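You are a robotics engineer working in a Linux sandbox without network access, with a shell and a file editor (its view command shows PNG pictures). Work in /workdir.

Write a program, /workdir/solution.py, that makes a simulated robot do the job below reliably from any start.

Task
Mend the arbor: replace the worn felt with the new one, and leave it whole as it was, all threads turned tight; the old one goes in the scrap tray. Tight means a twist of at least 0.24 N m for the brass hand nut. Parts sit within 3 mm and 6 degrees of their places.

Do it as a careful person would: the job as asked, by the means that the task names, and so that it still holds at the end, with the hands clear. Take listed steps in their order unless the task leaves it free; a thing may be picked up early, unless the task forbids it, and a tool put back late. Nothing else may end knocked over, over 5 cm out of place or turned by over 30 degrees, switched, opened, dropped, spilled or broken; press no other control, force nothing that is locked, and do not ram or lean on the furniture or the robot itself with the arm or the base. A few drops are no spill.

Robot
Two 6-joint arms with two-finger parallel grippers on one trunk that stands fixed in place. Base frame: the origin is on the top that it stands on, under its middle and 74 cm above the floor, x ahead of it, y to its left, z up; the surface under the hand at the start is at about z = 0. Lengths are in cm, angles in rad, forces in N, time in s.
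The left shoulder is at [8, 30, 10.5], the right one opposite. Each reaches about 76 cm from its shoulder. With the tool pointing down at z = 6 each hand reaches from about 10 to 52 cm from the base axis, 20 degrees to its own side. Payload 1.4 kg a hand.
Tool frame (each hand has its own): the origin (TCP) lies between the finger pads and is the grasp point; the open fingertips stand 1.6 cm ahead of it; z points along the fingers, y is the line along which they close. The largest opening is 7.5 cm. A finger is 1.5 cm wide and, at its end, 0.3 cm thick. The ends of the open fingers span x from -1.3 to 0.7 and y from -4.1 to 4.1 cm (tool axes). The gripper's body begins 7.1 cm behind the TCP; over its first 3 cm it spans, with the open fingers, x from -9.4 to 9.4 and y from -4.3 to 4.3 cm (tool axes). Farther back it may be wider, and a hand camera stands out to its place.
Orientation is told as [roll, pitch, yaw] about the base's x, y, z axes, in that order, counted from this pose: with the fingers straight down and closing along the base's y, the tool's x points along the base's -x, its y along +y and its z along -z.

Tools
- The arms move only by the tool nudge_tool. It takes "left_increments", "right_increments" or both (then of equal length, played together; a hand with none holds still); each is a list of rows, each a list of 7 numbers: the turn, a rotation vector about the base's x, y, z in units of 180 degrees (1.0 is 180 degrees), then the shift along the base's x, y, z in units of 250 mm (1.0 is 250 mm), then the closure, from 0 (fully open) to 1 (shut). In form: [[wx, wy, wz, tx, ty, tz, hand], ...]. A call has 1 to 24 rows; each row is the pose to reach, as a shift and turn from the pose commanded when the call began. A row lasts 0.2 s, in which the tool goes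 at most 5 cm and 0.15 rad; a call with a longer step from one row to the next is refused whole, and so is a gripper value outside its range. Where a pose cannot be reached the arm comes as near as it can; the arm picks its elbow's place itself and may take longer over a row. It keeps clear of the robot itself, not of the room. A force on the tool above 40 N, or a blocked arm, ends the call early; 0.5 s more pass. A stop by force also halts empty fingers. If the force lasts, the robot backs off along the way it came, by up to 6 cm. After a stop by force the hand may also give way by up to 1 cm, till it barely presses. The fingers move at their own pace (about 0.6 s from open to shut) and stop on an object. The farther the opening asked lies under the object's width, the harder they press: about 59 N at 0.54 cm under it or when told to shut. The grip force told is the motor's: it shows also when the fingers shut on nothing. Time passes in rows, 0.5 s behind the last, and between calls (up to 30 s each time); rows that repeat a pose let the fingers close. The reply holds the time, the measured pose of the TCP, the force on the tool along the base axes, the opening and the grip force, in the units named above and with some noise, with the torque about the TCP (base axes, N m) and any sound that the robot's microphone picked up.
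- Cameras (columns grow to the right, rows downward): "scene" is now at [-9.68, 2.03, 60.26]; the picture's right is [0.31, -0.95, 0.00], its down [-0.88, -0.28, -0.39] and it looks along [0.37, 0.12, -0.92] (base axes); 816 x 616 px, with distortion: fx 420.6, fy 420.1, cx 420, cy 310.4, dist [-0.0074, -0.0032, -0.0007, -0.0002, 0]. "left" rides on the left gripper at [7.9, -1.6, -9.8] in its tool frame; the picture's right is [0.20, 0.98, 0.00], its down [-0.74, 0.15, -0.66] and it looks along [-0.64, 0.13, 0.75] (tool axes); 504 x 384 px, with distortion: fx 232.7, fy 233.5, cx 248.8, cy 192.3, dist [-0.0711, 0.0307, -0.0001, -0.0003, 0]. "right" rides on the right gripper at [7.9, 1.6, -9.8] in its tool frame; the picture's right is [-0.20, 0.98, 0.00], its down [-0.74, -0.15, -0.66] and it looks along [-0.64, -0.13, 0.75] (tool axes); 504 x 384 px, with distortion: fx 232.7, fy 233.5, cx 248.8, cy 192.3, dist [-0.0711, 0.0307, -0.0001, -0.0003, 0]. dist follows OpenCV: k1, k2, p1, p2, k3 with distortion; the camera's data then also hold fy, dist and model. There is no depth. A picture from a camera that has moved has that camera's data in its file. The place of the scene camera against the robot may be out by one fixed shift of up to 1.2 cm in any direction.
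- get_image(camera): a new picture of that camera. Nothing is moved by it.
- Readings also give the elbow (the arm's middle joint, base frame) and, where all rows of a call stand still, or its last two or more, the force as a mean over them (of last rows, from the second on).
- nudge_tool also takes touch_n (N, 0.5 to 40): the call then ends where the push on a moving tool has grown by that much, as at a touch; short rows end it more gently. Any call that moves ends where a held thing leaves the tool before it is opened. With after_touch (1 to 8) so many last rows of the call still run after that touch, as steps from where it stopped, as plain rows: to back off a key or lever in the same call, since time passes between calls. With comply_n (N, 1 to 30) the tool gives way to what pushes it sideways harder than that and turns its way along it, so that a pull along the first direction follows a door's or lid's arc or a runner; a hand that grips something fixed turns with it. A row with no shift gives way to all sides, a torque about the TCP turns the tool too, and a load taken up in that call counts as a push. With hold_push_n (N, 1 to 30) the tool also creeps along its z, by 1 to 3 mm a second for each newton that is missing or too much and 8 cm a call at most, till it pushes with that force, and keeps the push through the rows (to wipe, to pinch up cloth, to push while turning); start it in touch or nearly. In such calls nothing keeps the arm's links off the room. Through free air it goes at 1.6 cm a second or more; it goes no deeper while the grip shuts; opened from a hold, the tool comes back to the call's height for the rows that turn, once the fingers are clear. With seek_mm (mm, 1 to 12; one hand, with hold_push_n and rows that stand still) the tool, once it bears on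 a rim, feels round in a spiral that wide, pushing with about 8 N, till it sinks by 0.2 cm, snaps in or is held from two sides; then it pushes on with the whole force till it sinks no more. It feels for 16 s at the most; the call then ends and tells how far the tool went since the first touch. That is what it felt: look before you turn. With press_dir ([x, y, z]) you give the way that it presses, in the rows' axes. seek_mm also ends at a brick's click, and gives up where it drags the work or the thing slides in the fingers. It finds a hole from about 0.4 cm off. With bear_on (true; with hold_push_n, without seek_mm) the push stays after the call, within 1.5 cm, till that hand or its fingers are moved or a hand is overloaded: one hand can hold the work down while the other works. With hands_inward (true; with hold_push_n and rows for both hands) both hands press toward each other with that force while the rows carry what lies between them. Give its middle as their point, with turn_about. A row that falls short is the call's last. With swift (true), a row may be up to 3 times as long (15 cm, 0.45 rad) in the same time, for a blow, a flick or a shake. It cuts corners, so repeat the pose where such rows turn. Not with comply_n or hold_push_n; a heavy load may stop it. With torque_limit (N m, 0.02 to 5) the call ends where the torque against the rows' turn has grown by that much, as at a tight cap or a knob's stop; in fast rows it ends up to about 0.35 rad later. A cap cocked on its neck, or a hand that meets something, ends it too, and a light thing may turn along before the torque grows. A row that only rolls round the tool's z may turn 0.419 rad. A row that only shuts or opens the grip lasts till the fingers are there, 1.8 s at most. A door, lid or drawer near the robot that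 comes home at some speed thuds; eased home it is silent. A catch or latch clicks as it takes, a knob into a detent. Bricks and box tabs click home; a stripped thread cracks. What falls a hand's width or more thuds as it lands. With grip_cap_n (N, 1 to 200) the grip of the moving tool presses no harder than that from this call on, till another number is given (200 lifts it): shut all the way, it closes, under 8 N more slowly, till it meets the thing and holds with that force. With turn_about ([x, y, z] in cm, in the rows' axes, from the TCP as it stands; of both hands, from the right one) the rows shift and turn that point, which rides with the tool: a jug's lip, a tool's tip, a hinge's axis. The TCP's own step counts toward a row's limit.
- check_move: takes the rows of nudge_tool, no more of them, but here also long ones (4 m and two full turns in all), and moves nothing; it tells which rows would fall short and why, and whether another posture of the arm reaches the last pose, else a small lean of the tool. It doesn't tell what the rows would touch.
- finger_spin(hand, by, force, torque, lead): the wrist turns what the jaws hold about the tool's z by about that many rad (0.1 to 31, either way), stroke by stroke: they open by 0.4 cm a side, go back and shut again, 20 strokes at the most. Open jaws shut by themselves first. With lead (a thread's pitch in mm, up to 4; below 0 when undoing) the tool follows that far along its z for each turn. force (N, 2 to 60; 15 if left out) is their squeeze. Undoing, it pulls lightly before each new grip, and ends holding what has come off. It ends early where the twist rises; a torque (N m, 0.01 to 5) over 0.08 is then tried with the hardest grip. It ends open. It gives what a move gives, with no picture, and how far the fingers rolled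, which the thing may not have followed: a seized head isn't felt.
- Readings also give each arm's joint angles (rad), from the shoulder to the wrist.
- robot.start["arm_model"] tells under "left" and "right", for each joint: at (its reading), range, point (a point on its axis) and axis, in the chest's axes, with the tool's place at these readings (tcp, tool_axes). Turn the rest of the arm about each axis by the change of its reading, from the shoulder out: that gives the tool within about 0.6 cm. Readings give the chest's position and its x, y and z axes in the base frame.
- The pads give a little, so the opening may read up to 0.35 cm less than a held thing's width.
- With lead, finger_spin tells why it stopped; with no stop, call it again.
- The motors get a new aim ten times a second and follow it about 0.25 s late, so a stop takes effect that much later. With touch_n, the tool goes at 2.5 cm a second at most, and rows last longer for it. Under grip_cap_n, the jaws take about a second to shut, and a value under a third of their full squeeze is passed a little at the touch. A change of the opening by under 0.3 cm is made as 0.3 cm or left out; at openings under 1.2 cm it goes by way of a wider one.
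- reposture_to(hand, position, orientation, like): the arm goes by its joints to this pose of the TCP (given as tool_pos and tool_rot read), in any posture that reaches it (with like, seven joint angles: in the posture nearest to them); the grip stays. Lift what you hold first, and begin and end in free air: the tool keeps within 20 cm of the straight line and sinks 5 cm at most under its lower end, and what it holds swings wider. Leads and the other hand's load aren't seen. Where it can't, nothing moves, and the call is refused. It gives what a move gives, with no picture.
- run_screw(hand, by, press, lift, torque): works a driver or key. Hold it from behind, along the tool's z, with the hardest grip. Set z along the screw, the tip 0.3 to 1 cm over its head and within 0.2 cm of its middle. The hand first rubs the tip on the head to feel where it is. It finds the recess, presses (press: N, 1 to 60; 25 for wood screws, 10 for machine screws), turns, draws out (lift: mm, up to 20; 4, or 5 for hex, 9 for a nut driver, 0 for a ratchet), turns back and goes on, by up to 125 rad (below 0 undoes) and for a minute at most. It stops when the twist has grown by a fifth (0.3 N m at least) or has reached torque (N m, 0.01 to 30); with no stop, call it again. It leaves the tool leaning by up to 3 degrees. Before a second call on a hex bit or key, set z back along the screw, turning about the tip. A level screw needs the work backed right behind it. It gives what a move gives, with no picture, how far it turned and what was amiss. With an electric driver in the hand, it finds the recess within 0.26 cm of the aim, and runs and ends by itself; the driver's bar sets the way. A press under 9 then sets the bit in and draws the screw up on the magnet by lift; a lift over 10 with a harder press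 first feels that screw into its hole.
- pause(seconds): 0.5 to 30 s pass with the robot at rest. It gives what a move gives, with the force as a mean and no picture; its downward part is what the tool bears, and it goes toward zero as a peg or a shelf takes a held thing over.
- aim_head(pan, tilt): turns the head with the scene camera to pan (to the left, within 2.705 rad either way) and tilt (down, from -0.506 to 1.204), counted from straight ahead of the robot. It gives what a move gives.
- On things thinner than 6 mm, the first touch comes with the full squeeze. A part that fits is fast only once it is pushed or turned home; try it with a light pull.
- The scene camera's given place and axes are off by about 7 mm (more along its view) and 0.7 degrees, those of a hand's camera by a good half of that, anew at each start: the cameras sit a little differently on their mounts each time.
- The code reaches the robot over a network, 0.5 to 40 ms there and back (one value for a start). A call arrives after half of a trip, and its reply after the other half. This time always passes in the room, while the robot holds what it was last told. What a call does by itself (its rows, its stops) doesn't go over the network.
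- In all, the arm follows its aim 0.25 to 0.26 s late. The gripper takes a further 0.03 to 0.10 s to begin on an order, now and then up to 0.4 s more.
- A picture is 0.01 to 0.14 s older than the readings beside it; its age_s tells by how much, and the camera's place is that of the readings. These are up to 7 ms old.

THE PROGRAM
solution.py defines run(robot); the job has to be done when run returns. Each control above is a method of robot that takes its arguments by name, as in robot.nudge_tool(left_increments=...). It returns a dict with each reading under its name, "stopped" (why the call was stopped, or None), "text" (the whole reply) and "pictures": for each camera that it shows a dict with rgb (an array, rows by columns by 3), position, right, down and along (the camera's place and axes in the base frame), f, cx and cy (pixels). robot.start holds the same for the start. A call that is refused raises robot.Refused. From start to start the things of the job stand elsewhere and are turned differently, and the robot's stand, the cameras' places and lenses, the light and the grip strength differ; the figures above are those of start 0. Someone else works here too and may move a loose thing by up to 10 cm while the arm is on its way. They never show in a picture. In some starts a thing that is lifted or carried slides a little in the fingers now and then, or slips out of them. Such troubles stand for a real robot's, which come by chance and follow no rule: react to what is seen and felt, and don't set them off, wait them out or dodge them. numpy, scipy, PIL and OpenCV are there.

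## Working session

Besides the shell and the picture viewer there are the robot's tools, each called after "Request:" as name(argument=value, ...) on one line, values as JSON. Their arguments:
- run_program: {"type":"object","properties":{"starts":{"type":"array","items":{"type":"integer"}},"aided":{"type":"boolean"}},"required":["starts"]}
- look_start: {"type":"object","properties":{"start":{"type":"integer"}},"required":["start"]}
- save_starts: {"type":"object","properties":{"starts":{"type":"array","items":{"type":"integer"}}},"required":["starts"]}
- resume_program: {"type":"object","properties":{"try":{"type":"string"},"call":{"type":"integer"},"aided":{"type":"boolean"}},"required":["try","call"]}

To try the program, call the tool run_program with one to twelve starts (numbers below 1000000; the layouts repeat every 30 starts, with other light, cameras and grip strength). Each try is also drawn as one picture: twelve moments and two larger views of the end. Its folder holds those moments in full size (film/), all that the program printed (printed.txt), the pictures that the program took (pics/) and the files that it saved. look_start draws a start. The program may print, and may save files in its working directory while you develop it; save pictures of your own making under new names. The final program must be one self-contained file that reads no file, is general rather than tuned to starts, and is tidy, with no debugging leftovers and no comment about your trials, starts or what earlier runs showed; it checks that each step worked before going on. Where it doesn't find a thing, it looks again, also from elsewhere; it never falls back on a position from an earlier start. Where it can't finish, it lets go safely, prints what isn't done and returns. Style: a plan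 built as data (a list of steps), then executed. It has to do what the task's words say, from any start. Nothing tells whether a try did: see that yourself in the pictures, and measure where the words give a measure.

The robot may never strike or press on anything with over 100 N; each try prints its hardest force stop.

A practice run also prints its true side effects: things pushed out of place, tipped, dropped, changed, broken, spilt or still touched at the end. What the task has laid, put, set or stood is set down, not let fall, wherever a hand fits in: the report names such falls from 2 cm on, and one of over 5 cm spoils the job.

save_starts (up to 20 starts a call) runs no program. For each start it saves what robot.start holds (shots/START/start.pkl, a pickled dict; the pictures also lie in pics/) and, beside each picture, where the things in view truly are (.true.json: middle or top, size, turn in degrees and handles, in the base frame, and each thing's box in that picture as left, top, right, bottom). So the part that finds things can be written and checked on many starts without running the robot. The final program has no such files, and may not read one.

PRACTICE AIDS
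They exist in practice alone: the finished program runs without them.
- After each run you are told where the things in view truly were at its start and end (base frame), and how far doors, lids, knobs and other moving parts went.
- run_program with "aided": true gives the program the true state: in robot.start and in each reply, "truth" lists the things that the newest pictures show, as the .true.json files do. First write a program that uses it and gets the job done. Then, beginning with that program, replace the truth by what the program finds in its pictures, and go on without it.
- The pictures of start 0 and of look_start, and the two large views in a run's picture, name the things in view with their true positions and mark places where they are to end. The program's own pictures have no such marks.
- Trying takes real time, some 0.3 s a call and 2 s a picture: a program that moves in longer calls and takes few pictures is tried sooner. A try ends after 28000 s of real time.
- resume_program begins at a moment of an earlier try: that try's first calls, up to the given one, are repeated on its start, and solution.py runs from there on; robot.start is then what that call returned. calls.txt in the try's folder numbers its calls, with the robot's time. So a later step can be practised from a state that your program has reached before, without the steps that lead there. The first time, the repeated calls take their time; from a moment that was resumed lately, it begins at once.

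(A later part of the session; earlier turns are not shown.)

Request:
run_program(starts=[1032,1002,2000,2001,2002,2003,2004,2005,2006,2007,2008,2009], aided=true)

```text
start 1032: the program ran to its end; ended at 553 s after 377 calls; force stops 0; side effects: none; picture: runs/057_start1032/film.png
truly, at the start (base frame, cm): new felt middle [26.2, -0.5, 1.3], turned -84.0 degrees; steel flange middle [19.0, 7.0, 11.5], turned -90.0 degrees; brass hand nut middle [19.0, 7.0, 12.9], turned -90.0 degrees; worn felt middle [19.0, 7.0, 9.7], turned -90.0 degrees; tray top [15.0, -10.0, 0.4], turned -90.0 degrees; gauge holder middle [23.0, 50.0, 2.4], turned -90.0 degrees; leaflet middle [45.6, 6.7, 13.3], turned -94.0 degrees; black clamp knob middle [9.0, 45.0, 1.1], turned 90.0 degrees; blue gauge arm middle [10.4, 53.0, 1.2], turned -86.0 degrees; scrap tray middle [15.0, -10.0, 1.5], turned -90.0 degrees; leaflet middle [41.9, 68.0, 13.3], turned -90.0 degrees
truly, at the end (base frame, cm): new felt middle [19.0, 7.0, 9.7], turned -129.0 degrees; steel flange middle [19.0, 7.0, 11.5], turned -95.0 degrees; brass hand nut middle [20.4, 20.4, 1.8], turned 9.0 degrees; worn felt middle [15.6, -10.2, 1.7], turned -129.0 degrees; tray top [15.0, -10.0, 0.4], turned -90.0 degrees; black clamp knob middle [9.0, 45.0, 1.1], turned 90.0 degrees; leaflet middle [45.8, 6.8, 13.3], turned -94.0 degrees; gauge holder middle [23.0, 50.0, 2.4], turned -90.0 degrees; scrap tray middle [15.0, -10.0, 1.5], turned -90.0 degrees; blue gauge arm middle [10.4, 53.0, 1.2], turned -86.0 degrees
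unscrew the nut and lay it aside: the part slipped out of the fingers
screw the nut down: the part slipped out of the fingers
screw the nut down: the brass hand nut is not where it should be
screw the nut down: the brass hand nut is not where it should be
screw the nut down: the brass hand nut lies slanted in the fingers
screw the nut down: the brass hand nut lies slanted in the fingers
screw the nut down: the brass hand nut is not where it should be
screw the nut down: the brass hand nut is not where it should be
screw the nut down: the brass hand nut is not where it should be
screw the nut down: the brass hand nut is not where it should be
screw the nut down: the brass hand nut is not where it should be
screw the nut down: the brass hand nut is not where it should be
screw the nut down: the brass hand nut is not where it should be
screw the nut down: the brass hand nut is not where it should be
screw the nut down: the brass hand nut is not where it should be
screw the nut down: the brass hand nut is not where it should be
Not done: screw the nut down; tighten the nut; take the hand away
calls 376 real 986 cpu 79 troubles ['TROUBLE in set_down the part slipped out of the fingers []', 'TROUBLE in travel the part slipped out of the fingers []', 'TROUBLE in pick_up the brass hand nut is not where it should be [(0.4, 118), (0.42, 117), ', 'TROUBLE in pick_up the brass hand nut is not where it should be [(0.38, 125), (0.37, 125),', 'TROUBLE in set_down the brass hand nut is not where it should be [(0.56, 117), (0.47, 117)', 'TROUBLE in steer the brass hand nut is not where it should be [(0.5, 125), (0.46, 125), (0']

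start 1002: the program ran to its end; ended at 694 s after 409 calls; force stops 0; side effects: none; picture: runs/057_start1002/film.png
truly, at the start (base frame, cm): new felt middle [26.2, -0.5, 1.3], turned -84.0 degrees; steel flange middle [19.0, 7.0, 11.5], turned -90.0 degrees; brass hand nut middle [19.0, 7.0, 12.9], turned -90.0 degrees; worn felt middle [19.0, 7.0, 9.7], turned -90.0 degrees; tray top [15.0, -10.0, 0.4], turned -90.0 degrees; gauge holder middle [23.0, 50.0, 2.4], turned -90.0 degrees; leaflet middle [45.6, 6.7, 13.3], turned -94.0 degrees; black clamp knob middle [9.0, 45.0, 1.1], turned 90.0 degrees; blue gauge arm middle [10.4, 53.0, 1.2], turned -86.0 degrees; scrap tray middle [15.0, -10.0, 1.5], turned -90.0 degrees; leaflet middle [41.9, 68.0, 13.3], turned -90.0 degrees; granite gauge stand middle [18.0, 68.0, 9.1], turned -90.0 degrees
truly, at the end (base frame, cm): new felt middle [19.0, 7.0, 9.6], turned -136.0 degrees; steel flange middle [19.0, 7.0, 11.4], turned -96.0 degrees; brass hand nut middle [19.0, 7.0, 12.9], turned 162.0 degrees; worn felt middle [14.6, -11.0, 1.7], turned -61.0 degrees; tray top [15.0, -10.0, 0.4], turned -90.0 degrees; leaflet middle [45.6, 6.7, 13.3], turned -94.0 degrees; dial gauge middle [23.0, 50.0, 6.2], turned -90.0 degrees; gauge holder middle [23.0, 50.0, 2.4], turned -90.0 degrees; black clamp knob middle [9.0, 45.0, 1.1], turned 90.0 degrees; scrap tray middle [15.0, -10.0, 1.5], turned -90.0 degrees; blue gauge arm middle [10.4, 53.0, 1.2], turned -86.0 degrees
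put the worn felt in the scrap tray: the part slipped out of the fingers
put the worn felt in the scrap tray: the worn felt lies otherwise than it seemed
put the worn felt in the scrap tray: the worn felt lies otherwise than it seemed
put the worn felt in the scrap tray: the worn felt lies otherwise than it seemed
put the worn felt in the scrap tray: the worn felt lies otherwise than it seemed
put the worn felt in the scrap tray: the part slipped out of the fingers
The arbor is mended.
calls 408 real 1239 cpu 57 troubles ['TROUBLE in come_above the part slipped out of the fingers []', 'TROUBLE in steer the worn felt lies otherwise than it seemed [(0.26, 117), (0.19, 93), (0.', 'TROUBLE in steer the worn felt lies otherwise than it seemed [(0.21, 76), (0.21, 56), (0.2', 'TROUBLE in steer the worn felt lies otherwise than it seemed [(0.62, 110), (0.4, 118), (0.', 'TROUBLE in steer the worn felt lies otherwise than it seemed [(0.15, 113), (0.18, 108), (0', 'TROUBLE in come_above the part slipped out of the fingers []']

start 2000: the program ran to its end; ended at 683 s after 387 calls; force stops 0; side effects: none; picture: runs/057_start2000/film.png
truly, at the start (base frame, cm): new felt middle [9.9, 10.1, 1.3], turned 120.0 degrees; steel flange middle [19.0, 7.0, 11.5], turned -90.0 degrees; brass hand nut middle [19.0, 7.0, 12.9], turned -90.0 degrees; worn felt middle [19.0, 7.0, 9.7], turned -90.0 degrees; tray top [15.0, -10.0, 0.4], turned -90.0 degrees; leaflet middle [42.3, 9.7, 13.3], turned -86.0 degrees; gauge holder middle [23.0, 50.0, 2.4], turned -90.0 degrees; black clamp knob middle [9.0, 45.0, 1.1], turned 90.0 degrees; blue gauge arm middle [10.4, 53.0, 1.2], turned -86.0 degrees; scrap tray middle [15.0, -10.0, 1.5], turned -90.0 degrees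; leaflet middle [41.9, 68.0, 13.3], turned -90.0 degrees; granite gauge stand middle [18.0, 68.0, 9.1], turned -90.0 degrees
truly, at the end (base frame, cm): new felt middle [19.0, 7.0, 9.6], turned -102.0 degrees; steel flange middle [19.0, 7.0, 11.4], turned -84.0 degrees; brass hand nut middle [19.0, 7.0, 12.9], turned 162.0 degrees; worn felt middle [15.1, -10.2, 1.7], turned -107.0 degrees; tray top [15.0, -10.0, 0.4], turned -90.0 degrees; leaflet middle [42.3, 9.7, 13.3], turned -86.0 degrees; dial gauge middle [23.0, 50.0, 6.2], turned -90.0 degrees; gauge holder middle [23.0, 50.0, 2.4], turned -90.0 degrees; black clamp knob middle [9.0, 45.0, 1.1], turned 90.0 degrees; scrap tray middle [15.0, -10.0, 1.5], turned -90.0 degrees; blue gauge arm middle [10.4, 53.0, 1.2], turned -86.0 degrees
unscrew the nut and lay it aside: the part slipped out of the fingers
put the new felt on the spindle: the new felt is not where it should be
put the new felt on the spindle: the part slipped out of the fingers
The arbor is mended.
calls 386 real 1210 cpu 36 troubles ['TROUBLE in come_above the part slipped out of the fingers []', 'TROUBLE in steer the new felt is not where it should be []', 'TROUBLE in steer the part slipped out of the fingers [(0.87, 87), (0.87, 87), (0.95, 165)]']

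start 2001: the program ran to its end; ended at 651 s after 382 calls; force stops 0; side effects: none; picture: runs/057_start2001/film.png
truly, at the start (base frame, cm): new felt middle [8.8, 10.5, 1.3], turned 45.0 degrees; steel flange middle [19.0, 7.0, 11.5], turned -90.0 degrees; brass hand nut middle [19.0, 7.0, 12.9], turned -90.0 degrees; worn felt middle [19.0, 7.0, 9.7], turned -90.0 degrees; tray top [15.0, -10.0, 0.4], turned -90.0 degrees; dial gauge middle [23.0, 50.0, 6.2], turned -90.0 degrees; leaflet middle [39.0, 3.4, 13.3], turned -82.0 degrees; gauge holder middle [23.0, 50.0, 2.4], turned -90.0 degrees; scrap tray middle [15.0, -10.0, 1.5], turned -90.0 degrees; black clamp knob middle [9.0, 45.0, 1.1], turned 90.0 degrees; leaflet middle [41.9, 68.0, 13.3], turned -90.0 degrees; blue gauge arm middle [10.4, 53.0, 1.2], turned -86.0 degrees; granite gauge stand middle [18.0, 68.0, 9.1], turned -90.0 degrees
truly, at the end (base frame, cm): new felt middle [19.0, 7.0, 9.6], turned 62.0 degrees; steel flange middle [19.0, 7.0, 11.4], turned -83.0 degrees; brass hand nut middle [19.0, 7.0, 12.9], turned 131.0 degrees; worn felt middle [15.0, -10.5, 1.7], turned -111.0 degrees; tray top [15.0, -10.0, 0.4], turned -90.0 degrees; leaflet middle [39.0, 3.4, 13.3], turned -82.0 degrees; dial gauge middle [23.0, 50.0, 6.2], turned -90.0 degrees; black clamp knob middle [9.0, 45.0, 1.1], turned 90.0 degrees; gauge holder middle [23.0, 50.0, 2.4], turned -90.0 degrees; scrap tray middle [15.0, -10.0, 1.5], turned -90.0 degrees; blue gauge arm middle [10.4, 53.0, 1.2], turned -86.0 degrees
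unscrew the nut and lay it aside: the part slipped out of the fingers
take off the flange and lay it aside: the part slipped out of the fingers
The arbor is mended.
calls 381 real 1173 cpu 32 troubles ['TROUBLE in set_down the part slipped out of the fingers []', 'TROUBLE in lift_off the part slipped out of the fingers []']

start 2002: the program ran to its end; ended at 644 s after 363 calls; force stops 0; side effects: none; picture: runs/057_start2002/film.png
truly, at the start (base frame, cm): new felt middle [1.0, 15.0, 1.3], turned -156.0 degrees; steel flange middle [19.0, 7.0, 11.5], turned -90.0 degrees; brass hand nut middle [19.0, 7.0, 12.9], turned -90.0 degrees; worn felt middle [19.0, 7.0, 9.7], turned -90.0 degrees; tray top [15.0, -10.0, 0.4], turned -90.0 degrees; leaflet middle [45.2, 15.1, 13.3], turned -94.0 degrees; gauge holder middle [23.0, 50.0, 2.4], turned -90.0 degrees; black clamp knob middle [9.0, 45.0, 1.1], turned 90.0 degrees; blue gauge arm middle [10.4, 53.0, 1.2], turned -86.0 degrees; scrap tray middle [15.0, -10.0, 1.5], turned -90.0 degrees; leaflet middle [41.9, 68.0, 13.3], turned -90.0 degrees; granite gauge stand middle [18.0, 68.0, 9.1], turned -90.0 degrees
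truly, at the end (base frame, cm): new felt middle [19.0, 7.0, 9.6], turned -57.0 degrees; steel flange middle [19.0, 7.0, 11.4], turned 117.0 degrees; brass hand nut middle [19.0, 7.0, 12.9], turned 163.0 degrees; worn felt middle [15.0, -10.1, 1.7], turned -133.0 degrees; tray top [15.0, -10.0, 0.4], turned -90.0 degrees; leaflet middle [45.2, 15.1, 13.3], turned -94.0 degrees; gauge holder middle [23.0, 50.0, 2.4], turned -90.0 degrees; black clamp knob middle [9.0, 45.0, 1.1], turned 90.0 degrees; scrap tray middle [15.0, -10.0, 1.5], turned -90.0 degrees; blue gauge arm middle [10.4, 53.0, 1.2], turned -86.0 degrees
screw the nut down: the part slipped out of the fingers
The arbor is mended.
calls 363 real 1150 cpu 35 troubles ['TROUBLE in steer the part slipped out of the fingers [(0.88, 76), (0.88, 76), (0.88, 147)]']

start 2003: the program ran to its end; ended at 352 s after 222 calls; force stops 0; side effects: pa felt is still touched; picture: runs/057_start2003/film.png
truly, at the start (base frame, cm): new felt middle [19.3, 20.7, 1.3], turned 142.0 degrees; steel flange middle [19.0, 7.0, 11.5], turned -90.0 degrees; brass hand nut middle [19.0, 7.0, 12.9], turned -90.0 degrees; worn felt middle [19.0, 7.0, 9.7], turned -90.0 degrees; tray top [15.0, -10.0, 0.4], turned -90.0 degrees; leaflet middle [45.1, 16.5, 13.3], turned -110.0 degrees; dial gauge middle [23.0, 50.0, 6.2], turned -90.0 degrees; gauge holder middle [23.0, 50.0, 2.4], turned -90.0 degrees; scrap tray middle [15.0, -10.0, 1.5], turned -90.0 degrees; black clamp knob middle [9.0, 45.0, 1.1], turned 90.0 degrees; leaflet middle [41.9, 68.0, 13.3], turned -90.0 degrees; blue gauge arm middle [10.4, 53.0, 1.2], turned -86.0 degrees
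truly, at the end (base frame, cm): new felt middle [18.9, 19.6, 5.5], turned -65.0 degrees; steel flange middle [28.7, 23.3, 0.6], turned 45.0 degrees; brass hand nut middle [7.7, 12.4, 1.0], turned 152.0 degrees; worn felt middle [15.0, -9.9, 1.7], turned -130.0 degrees; tray top [15.0, -10.0, 0.4], turned -90.0 degrees; leaflet middle [45.1, 16.5, 13.3], turned -110.0 degrees; dial gauge middle [23.0, 50.0, 6.2], turned -90.0 degrees; gauge holder middle [23.0, 50.0, 2.4], turned -90.0 degrees; scrap tray middle [15.0, -10.0, 1.5], turned -90.0 degrees; blue gauge arm middle [10.4, 53.0, 1.2], turned -86.0 degrees
put the new felt on the spindle: the part slipped out of the fingers
put the new felt on the spindle: the new felt lies askew in the fingers
put the new felt on the spindle: the new felt lies askew in the fingers
put the new felt on the spindle: the new felt lies askew in the fingers
put the new felt on the spindle: the new felt lies askew in the fingers
put the new felt on the spindle: the new felt lies askew in the fingers
put the new felt on the spindle: the new felt lies askew in the fingers
put the new felt on the spindle: the new felt lies askew in the fingers
put the new felt on the spindle: the new felt lies askew in the fingers
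put the new felt on the spindle: the new felt lies askew in the fingers
put the new felt on the spindle: the new felt lies askew in the fingers
put the new felt on the spindle: the new felt lies askew in the fingers
put the new felt on the spindle: the new felt lies askew in the fingers
put the new felt on the spindle: the new felt lies askew in the fingers
put the new felt on the spindle: the new felt lies askew in the fingers
Not done: put the new felt on the spindle; put the flange back; screw the nut down; tighten the nut; take the hand away
calls 222 real 623 cpu 52 troubles ['TROUBLE in travel the part slipped out of the fingers []', 'TROUBLE in check_grasp the new felt lies askew in the fingers [(0.36, 96), (0.29, 95), (0.', 'TROUBLE in check_grasp the new felt lies askew in the fingers [(0.36, 96), (0.34, 94), (0.', 'TROUBLE in check_grasp the new felt lies askew in the fingers [(0.33, 96), (0.34, 95), (0.', 'TROUBLE in check_grasp the new felt lies askew in the fingers [(0.33, 96), (0.34, 95), (0.', 'TROUBLE in check_grasp the new felt lies askew in the fingers [(0.32, 96), (0.35, 95), (0.']

start 2004: the program ran to its end; ended at 649 s after 391 calls; force stops 0; side effects: none; picture: runs/057_start2004/film.png
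truly, at the start (base frame, cm): new felt middle [28.4, 18.0, 1.3], turned 111.0 degrees; steel flange middle [19.0, 7.0, 11.5], turned -90.0 degrees; brass hand nut middle [19.0, 7.0, 12.9], turned -90.0 degrees; worn felt middle [19.0, 7.0, 9.7], turned -90.0 degrees; tray top [15.0, -10.0, 0.4], turned -90.0 degrees; dial gauge middle [23.0, 50.0, 6.2], turned -90.0 degrees; gauge holder middle [23.0, 50.0, 2.4], turned -90.0 degrees; leaflet middle [44.2, -1.3, 13.3], turned -90.0 degrees; scrap tray middle [15.0, -10.0, 1.5], turned -90.0 degrees; black clamp knob middle [9.0, 45.0, 1.1], turned 90.0 degrees; leaflet middle [41.9, 68.0, 13.3], turned -90.0 degrees; blue gauge arm middle [10.4, 53.0, 1.2], turned -86.0 degrees; granite gauge stand middle [18.0, 68.0, 9.1], turned -90.0 degrees
truly, at the end (base frame, cm): new felt middle [19.0, 7.0, 9.6], turned -164.0 degrees; steel flange middle [19.0, 7.0, 11.4], turned -62.0 degrees; brass hand nut middle [19.0, 7.0, 12.9], turned -175.0 degrees; worn felt middle [15.0, -9.7, 1.7], turned -118.0 degrees; tray top [15.0, -10.0, 0.4], turned -90.0 degrees; leaflet middle [44.2, -1.3, 13.3], turned -90.0 degrees; black clamp knob middle [9.0, 45.0, 1.1], turned 90.0 degrees; scrap tray middle [15.0, -10.0, 1.5], turned -90.0 degrees; blue gauge arm middle [10.4, 53.0, 1.2], turned -86.0 degrees
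put the worn felt in the scrap tray: the part slipped out of the fingers
put the worn felt in the scrap tray: the worn felt lies slanted in the fingers
put the new felt on the spindle: the part slipped out of the fingers
The arbor is mended.
calls 390 real 1146 cpu 39 troubles ['TROUBLE in come_above the part slipped out of the fingers []', 'TROUBLE in enter_spindle the part slipped out of the fingers [(0.97, 87), (0.97, 87), (0.9']

start 2005: the program ran to its end; ended at 660 s after 371 calls; force stops 0; side effects: none; picture: runs/057_start2005/film.png
truly, at the start (base frame, cm): new felt middle [16.8, 24.5, 1.3], turned -33.0 degrees; steel flange middle [19.0, 7.0, 11.5], turned -90.0 degrees; brass hand nut middle [19.0, 7.0, 12.9], turned -90.0 degrees; worn felt middle [19.0, 7.0, 9.7], turned -90.0 degrees; tray top [15.0, -10.0, 0.4], turned -90.0 degrees; dial gauge middle [23.0, 50.0, 6.2], turned -90.0 degrees; gauge holder middle [23.0, 50.0, 2.4], turned -90.0 degrees; leaflet middle [35.6, -0.9, 13.3], turned -96.0 degrees; scrap tray middle [15.0, -10.0, 1.5], turned -90.0 degrees; black clamp knob middle [9.0, 45.0, 1.1], turned 90.0 degrees; leaflet middle [41.9, 68.0, 13.3], turned -90.0 degrees; blue gauge arm middle [10.4, 53.0, 1.2], turned -86.0 degrees; granite gauge stand middle [18.0, 68.0, 9.1], turned -90.0 degrees
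truly, at the end (base frame, cm): new felt middle [19.0, 7.0, 9.6], turned -104.0 degrees; steel flange middle [19.0, 7.0, 11.4], turned -97.0 degrees; brass hand nut middle [19.0, 7.0, 12.9], turned 152.0 degrees; worn felt middle [15.0, -9.9, 1.7], turned -116.0 degrees; tray top [15.0, -10.0, 0.4], turned -90.0 degrees; leaflet middle [35.6, -0.9, 13.3], turned -96.0 degrees; dial gauge middle [23.0, 50.0, 6.2], turned -90.0 degrees; black clamp knob middle [9.0, 45.0, 1.1], turned 90.0 degrees; gauge holder middle [23.0, 50.0, 2.4], turned -90.0 degrees; scrap tray middle [15.0, -10.0, 1.5], turned -90.0 degrees; blue gauge arm middle [10.4, 53.0, 1.2], turned -86.0 degrees
take off the flange and lay it aside: the part slipped out of the fingers
take off the flange and lay it aside: the part slipped out of the fingers
The arbor is mended.
calls 370 real 1155 cpu 38 troubles ['TROUBLE in come_above the part slipped out of the fingers []', 'TROUBLE in come_above the part slipped out of the fingers []']

start 2006: the program ran to its end; ended at 597 s after 339 calls; force stops 0; side effects: none; picture: runs/057_start2006/film.png
truly, at the start (base frame, cm): new felt middle [18.9, 23.4, 1.3], turned -143.0 degrees; steel flange middle [19.0, 7.0, 11.5], turned -90.0 degrees; brass hand nut middle [19.0, 7.0, 12.9], turned -90.0 degrees; worn felt middle [19.0, 7.0, 9.7], turned -90.0 degrees; tray top [15.0, -10.0, 0.4], turned -90.0 degrees; gauge holder middle [23.0, 50.0, 2.4], turned -90.0 degrees; leaflet middle [38.4, 3.8, 13.3], turned -99.0 degrees; black clamp knob middle [9.0, 45.0, 1.1], turned 90.0 degrees; blue gauge arm middle [10.4, 53.0, 1.2], turned -86.0 degrees; scrap tray middle [15.0, -10.0, 1.5], turned -90.0 degrees; leaflet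 middle [41.9, 68.0, 13.3], turned -90.0 degrees; granite gauge stand middle [18.0, 68.0, 9.1], turned -90.0 degrees
truly, at the end (base frame, cm): new felt middle [19.0, 7.0, 9.6], turned 150.0 degrees; steel flange middle [19.0, 7.0, 11.4], turned -75.0 degrees; brass hand nut middle [19.0, 7.0, 12.9], turned 163.0 degrees; worn felt middle [14.9, -10.1, 1.7], turned -109.0 degrees; tray top [15.0, -10.0, 0.4], turned -90.0 degrees; dial gauge middle [23.0, 50.0, 6.2], turned -90.0 degrees; gauge holder middle [23.0, 50.0, 2.4], turned -90.0 degrees; black clamp knob middle [9.0, 45.0, 1.1], turned 90.0 degrees; leaflet middle [38.4, 3.8, 13.3], turned -99.0 degrees; blue gauge arm middle [10.4, 53.0, 1.2], turned -86.0 degrees; scrap tray middle [15.0, -10.0, 1.5], turned -90.0 degrees; granite gauge stand middle [18.0, 68.0, 9.1], turned -90.0 degrees; leaflet middle [41.9, 68.0, 13.3], turned -90.0 degrees
screw the nut down: the part slipped out of the fingers
The arbor is mended.
calls 339 real 1040 cpu 28 troubles ['TROUBLE in enter_spindle the part slipped out of the fingers [(0.92, 76), (0.92, 76), (0.9']

start 2007: the program ran to its end; ended at 645 s after 374 calls; force stops 0; side effects: none; picture: runs/057_start2007/film.png
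truly, at the start (base frame, cm): new felt middle [10.1, 12.6, 1.3], turned 11.0 degrees; steel flange middle [19.0, 7.0, 11.5], turned -90.0 degrees; brass hand nut middle [19.0, 7.0, 12.9], turned -90.0 degrees; worn felt middle [19.0, 7.0, 9.7], turned -90.0 degrees; tray top [15.0, -10.0, 0.4], turned -90.0 degrees; gauge holder middle [23.0, 50.0, 2.4], turned -90.0 degrees; leaflet middle [45.2, 5.1, 13.3], turned -89.0 degrees; black clamp knob middle [9.0, 45.0, 1.1], turned 90.0 degrees; blue gauge arm middle [10.4, 53.0, 1.2], turned -86.0 degrees; scrap tray middle [15.0, -10.0, 1.5], turned -90.0 degrees; leaflet middle [41.9, 68.0, 13.3], turned -90.0 degrees
truly, at the end (base frame, cm): new felt middle [19.0, 7.0, 9.6], turned 91.0 degrees; steel flange middle [19.0, 7.0, 11.4], turned -106.0 degrees; brass hand nut middle [19.0, 7.0, 12.9], turned 161.0 degrees; worn felt middle [15.2, -10.0, 1.7], turned -108.0 degrees; tray top [15.0, -10.0, 0.4], turned -90.0 degrees; leaflet middle [45.2, 5.1, 13.3], turned -89.0 degrees; gauge holder middle [23.0, 50.0, 2.4], turned -90.0 degrees; black clamp knob middle [9.0, 45.0, 1.1], turned 90.0 degrees; scrap tray middle [15.0, -10.0, 1.5], turned -90.0 degrees; blue gauge arm middle [10.4, 53.0, 1.2], turned -86.0 degrees
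put the worn felt in the scrap tray: the part slipped out of the fingers
put the worn felt in the scrap tray: the part slipped out of the fingers
The arbor is mended.
calls 373 real 1126 cpu 31 troubles ['TROUBLE in come_above the part slipped out of the fingers []', 'TROUBLE in lift_off the part slipped out of the fingers []']

start 2008: the program ran to its end; ended at 647 s after 366 calls; force stops 0; side effects: none; picture: runs/057_start2008/film.png
truly, at the start (base frame, cm): new felt middle [16.2, 18.3, 1.3], turned -88.0 degrees; steel flange middle [19.0, 7.0, 11.5], turned -90.0 degrees; brass hand nut middle [19.0, 7.0, 12.9], turned -90.0 degrees; worn felt middle [19.0, 7.0, 9.7], turned -90.0 degrees; tray top [15.0, -10.0, 0.4], turned -90.0 degrees; dial gauge middle [23.0, 50.0, 6.2], turned -90.0 degrees; gauge holder middle [23.0, 50.0, 2.4], turned -90.0 degrees; leaflet middle [38.0, 2.7, 13.3], turned -89.0 degrees; scrap tray middle [15.0, -10.0, 1.5], turned -90.0 degrees; black clamp knob middle [9.0, 45.0, 1.1], turned 90.0 degrees; leaflet middle [41.9, 68.0, 13.3], turned -90.0 degrees; blue gauge arm middle [10.4, 53.0, 1.2], turned -86.0 degrees; granite gauge stand middle [18.0, 68.0, 9.1], turned -90.0 degrees
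truly, at the end (base frame, cm): new felt middle [19.0, 7.0, 9.6], turned 176.0 degrees; steel flange middle [19.0, 7.0, 11.4], turned -84.0 degrees; brass hand nut middle [19.0, 7.0, 12.9], turned 132.0 degrees; worn felt middle [15.1, -9.7, 1.7], turned -116.0 degrees; tray top [15.0, -10.0, 0.4], turned -90.0 degrees; leaflet middle [38.0, 2.7, 13.3], turned -89.0 degrees; dial gauge middle [23.0, 50.0, 6.2], turned -90.0 degrees; black clamp knob middle [9.0, 45.0, 1.1], turned 90.0 degrees; gauge holder middle [23.0, 50.0, 2.4], turned -90.0 degrees; scrap tray middle [15.0, -10.0, 1.5], turned -90.0 degrees; blue gauge arm middle [10.4, 53.0, 1.2], turned -86.0 degrees
put the worn felt in the scrap tray: the part slipped out of the fingers
put the worn felt in the scrap tray: the part slipped out of the fingers
The arbor is mended.
calls 365 real 1139 cpu 30 troubles ['TROUBLE in lift_off the part slipped out of the fingers []', 'TROUBLE in lift_off the part slipped out of the fingers []']

start 2009: the program ran to its end; ended at 643 s after 213 calls; force stops 0; side effects: felt head leaflet is still touched; picture: runs/057_start2009/film.png
truly, at the start (base frame, cm): new felt middle [10.0, 12.0, 1.3], turned 170.0 degrees; steel flange middle [19.0, 7.0, 11.5], turned -90.0 degrees; brass hand nut middle [19.0, 7.0, 12.9], turned -90.0 degrees; worn felt middle [19.0, 7.0, 9.7], turned -90.0 degrees; tray top [15.0, -10.0, 0.4], turned -90.0 degrees; leaflet middle [41.5, 10.4, 13.3], turned -94.0 degrees; gauge holder middle [23.0, 50.0, 2.4], turned -90.0 degrees; black clamp knob middle [9.0, 45.0, 1.1], turned 90.0 degrees; blue gauge arm middle [10.4, 53.0, 1.2], turned -86.0 degrees; scrap tray middle [15.0, -10.0, 1.5], turned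 -90.0 degrees; leaflet middle [41.9, 68.0, 13.3], turned -90.0 degrees; granite gauge stand middle [18.0, 68.0, 9.1], turned -90.0 degrees
truly, at the end (base frame, cm): new felt middle [10.0, 12.0, 1.3], turned 170.0 degrees; steel flange middle [19.0, 7.0, 11.5], turned -90.0 degrees; brass hand nut middle [40.1, 45.2, 1.0], turned -153.0 degrees; worn felt middle [19.0, 7.0, 9.7], turned -90.0 degrees; tray top [15.0, -10.0, 0.4], turned -90.0 degrees; dial gauge middle [23.0, 50.0, 6.2], turned -90.0 degrees; gauge holder middle [23.0, 50.0, 2.4], turned -90.0 degrees; leaflet middle [41.9, 68.0, 13.3], turned -90.0 degrees; black clamp knob middle [9.0, 45.0, 1.1], turned 90.0 degrees; scrap tray middle [15.0, -10.0, 1.5], turned -90.0 degrees; blue gauge arm middle [10.4, 53.0, 1.2], turned -86.0 degrees; leaflet middle [40.8, 7.2, 13.3], turned -95.0 degrees; granite gauge stand middle [18.0, 68.0, 9.1], turned -90.0 degrees
unscrew the nut and lay it aside: the part slipped out of the fingers
unscrew the nut and lay it aside: the hand cannot get down there
unscrew the nut and lay it aside: the hand cannot get down there
unscrew the nut and lay it aside: the hand cannot get down there
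unscrew the nut and lay it aside: the hand cannot get down there
unscrew the nut and lay it aside: the hand cannot get down there
unscrew the nut and lay it aside: the hand cannot get down there
unscrew the nut and lay it aside: the hand cannot get down there
unscrew the nut and lay it aside: the hand cannot get down there
unscrew the nut and lay it aside: the hand cannot get down there
unscrew the nut and lay it aside: the hand cannot get down there
unscrew the nut and lay it aside: the brass hand nut is not where it should be
unscrew the nut and lay it aside: there is no clear way
unscrew the nut and lay it aside: there is no clear way
unscrew the nut and lay it aside: there is no clear way
Not done: unscrew the nut and lay it aside; take off the flange and lay it aside; put the worn felt in the scrap tray; put the new felt on the spindle; put the flange back; screw the nut down; tighten the nut; take the hand away
calls 214 real 1325 cpu 365 troubles ['TROUBLE in come_above the part slipped out of the fingers []', 'TROUBLE in come_above the hand cannot get down there []', 'TROUBLE in come_above the hand cannot get down there []', 'TROUBLE in come_above the hand cannot get down there []', 'TROUBLE in come_above the hand cannot get down there []', 'TROUBLE in come_above the hand cannot get down there []']
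```

```bash
cd /workdir; sed -n '/slip_on\|DROPPED/,$p' runs/057_start2003/trace.txt | grep -n "" | sed -n '1,400p' | grep -B34 -A12 -m1 "TROUBLE in check_grasp" | cut -c1-180
```

```text
6:on_spindle new felt
7: travel (19.10,6.93,17.10,0)
8:   #155 t283 n1 d [ 1.22 -2.2  -0.06] w0.08 -> [20.01  8.75 17.15] yaw-1.045 F [-2.4, 3.2, -3.9] Mz -0.03 gap 7.51
9:   #156 pic left [('new f', [15.7, 14.8, 1.9], 14)]
10:   arbor [-0.   -0.06 -0.02] tilt[0.1 0. ] [(0.83, 131)] tool [19.01  6.94 17.02]
11:  gauge -1.00 (0.16, 64) of 18
12:  #157 pic left
13:on_spindle = False
14: #158 pic left
15: #159 pic scene
16: find new felt [15.74 14.68  1.97] axis[-0.01  0.25  0.97] [(0.94, 122), (0.94, 122), (0.93, 122)] 77
17:pick_up new felt
18:  #160 t286 n1 d [0. 0. 0.] w0.00 -> [20.02  8.74 17.16] yaw-1.046 F [-0.8, 1.0, -0.8] Mz -0.04 gap 7.51
19: come_to_pick new felt
20:  come_above array . array
21:    #162 t292 n20 d [-4.04  7.21 -8.93] w1.97 -> [16.15 15.84  8.45] yaw0.925 F [2.3, -0.2, 0.5] Mz -0.08 gap 7.51
22:  come_above = .
23: come_to_pick = ([15.65 14.56  3.99  1.93  0.  ],0.80)
24:   #163 pic left
25:   find brass hand nut [ 7.94 12.26  1.21] axis[-0.  0.  1.] [(0.62, 104), (0.41, 148)] 2
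26:   find new felt [15.9  14.57  1.95] axis[-0.01  0.24  0.97] [(0.95, 119), (0.95, 118), (0.94, 119)] 38
27:   #164 t296 n13 d [-0.13  0.02 -2.48] w0.00 -> [15.94 15.87  5.74] yaw0.936 F [0.2, -1.0, 1.3] Mz 0.02 gap 7.51
28:   #165 pic left
29:   find new felt [15.94 14.54  1.94] axis[-0.01  0.24  0.97] [(0.96, 118), (0.95, 118), (0.95, 118)] 38
30:   #166 t300 n11 d [ 0.11 -0.05  0.22] w-0.01 -> [16.02 15.83  5.98] yaw0.930 F [0.2, 0.2, -0.2] Mz -0.02 gap 7.51
31:   #167 pic left
32:   find new felt [15.94 14.54  1.94] axis[-0.01  0.24  0.97] [(0.96, 118), (0.95, 118), (0.93, 118)] 38
33:  #168 t302 n4 d [ 0.    0.02 -2.02] w-0.00 -> [16.13 15.81  4.1 ] yaw0.930 F [-0.4, 0.0, 0.6] Mz 0.03 gap 7.51
34:  #169 pic left
35:  find new felt [15.96 14.5   1.95] axis[-0.02  0.24  0.97] [(0.92, 118), (0.92, 118), (0.91, 118)] 38
36:  #170 t304 n1 d [-0.08 -0.02 -0.1 ] w-0.00 -> [15.99 15.81  3.95] yaw0.930 F [0.8, 0.7, 0.1] Mz -0.02 gap 7.51
37:   #171 t306 n1 d [0. 0. 0.] w0.00 -> [15.99 15.84  3.96] yaw0.929 F [0.1, 0.5, 0.6] Mz 0.01 gap 5.48
38:  #172 t308 n5 d [ 0.04 -0.04  4.51] w0.00 -> [15.99 15.82  8.18] yaw0.931 F [-0.3, -0.6, -1.7] Mz 0.0 gap 5.48
39:   #173 pic left [('new f', [15.6, 14.7, 6.1], 14)]
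40:   TROUBLE in check_grasp the new felt lies askew in the fingers [(0.36, 96), (0.29, 95), (0.3, 94)]
41:recover . new felt
42: come_over array 0.00 array
43:  come_above array . array
44:    #175 t315 n23 d [ 3.12  5.52 -0.75] w-2.36 -> [19.21 21.26  7.78] yaw-1.440 F [1.8, -3.4, 2.2] Mz 0.06 gap 5.48
45:  come_above = .
46: come_over = [19. 20.  0.]
47:   #176 pic left [('new f', [18.8, 19.6, 5.8], 9)]
48:   TROUBLE in check_grasp the new felt lies askew in the fingers [(0.36, 96), (0.34, 94), (0.28, 95)]
49:recover . new felt
50: come_over array 0.00 array
51:  come_above array . array
52:    #178 t317 n1 d [ 0.03 -0.   -0.33] w0.00 -> [19.14 21.23  7.44] yaw-1.436 F [2.1, -0.2, 2.1] Mz -0.04 gap 5.48
```

```bash
cd /workdir; wc -l src/*; cat dev/build.sh; grep ^RESUME solution.py; cat src/60_plan.py
```

```text
  274 src/10_geometry.py
  226 src/20_vision.py
  135 src/25_find.py
  207 src/30_arm.py
  150 src/40_route.py
  638 src/50_job.py
   42 src/60_plan.py
 1672 total
#!/bin/bash
# build.sh [experiment]: sources (+ experiment) + wrapper -> solution.py ; build.sh final: sources only
cd /workdir
if [ "$1" = final ]; then cat src/*.py > solution.py; elif [ -n "$1" ]; then cat src/[1-5]*.py dev/$1.py dev/wrap.py > solution.py; else cat src/*.py dev/wrap.py > solution.py; fi
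python3 -m py_compile solution.py && wc -l solution.py; rm -rf __pycache__
RESUME = None


# ---------------------------------------------------------------- the plan

PLAN = [
    ('find the things on the bench', Job.survey),
    ('calibrate the hand over the arbor', Job.calibrate),
    ('unscrew the nut and lay it aside', Job.lay_aside, NUT),
    ('take off the flange and lay it aside', Job.lay_aside, FLANGE),
    ('put the worn felt in the scrap tray', Job.scrap, WORN_FELT),
    ('put the new felt on the spindle', Job.slip_on, NEW_FELT),
    ('put the flange back', Job.slip_on, FLANGE),
    ('screw the nut down', Job.screw_on, NUT),
    ('tighten the nut', Job.tighten, NUT),
    ('take the hand away', Job.withdraw),
]
ATTEMPTS = 15


def carry_out(job, name, action, *parts):
    """Try a step until it has worked; returns whether it has."""
    trouble = None
    for _ in range(ATTEMPTS):
        try:
            if trouble:
                job.recover(trouble, *parts)
            action(job, *parts)
            return True
        except (Trouble, ValueError, job.robot.Refused) as error:
            trouble = error
            print(f'{name}: {error}')
    return False


def run(robot):
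    job = Job(robot)
    for done, step in enumerate(PLAN):
        if not carry_out(job, *step):
            job.give_up()
            print('Not done:', '; '.join(name for name, *_ in PLAN[done:]))
            return
    print('The arbor is mended.')
```

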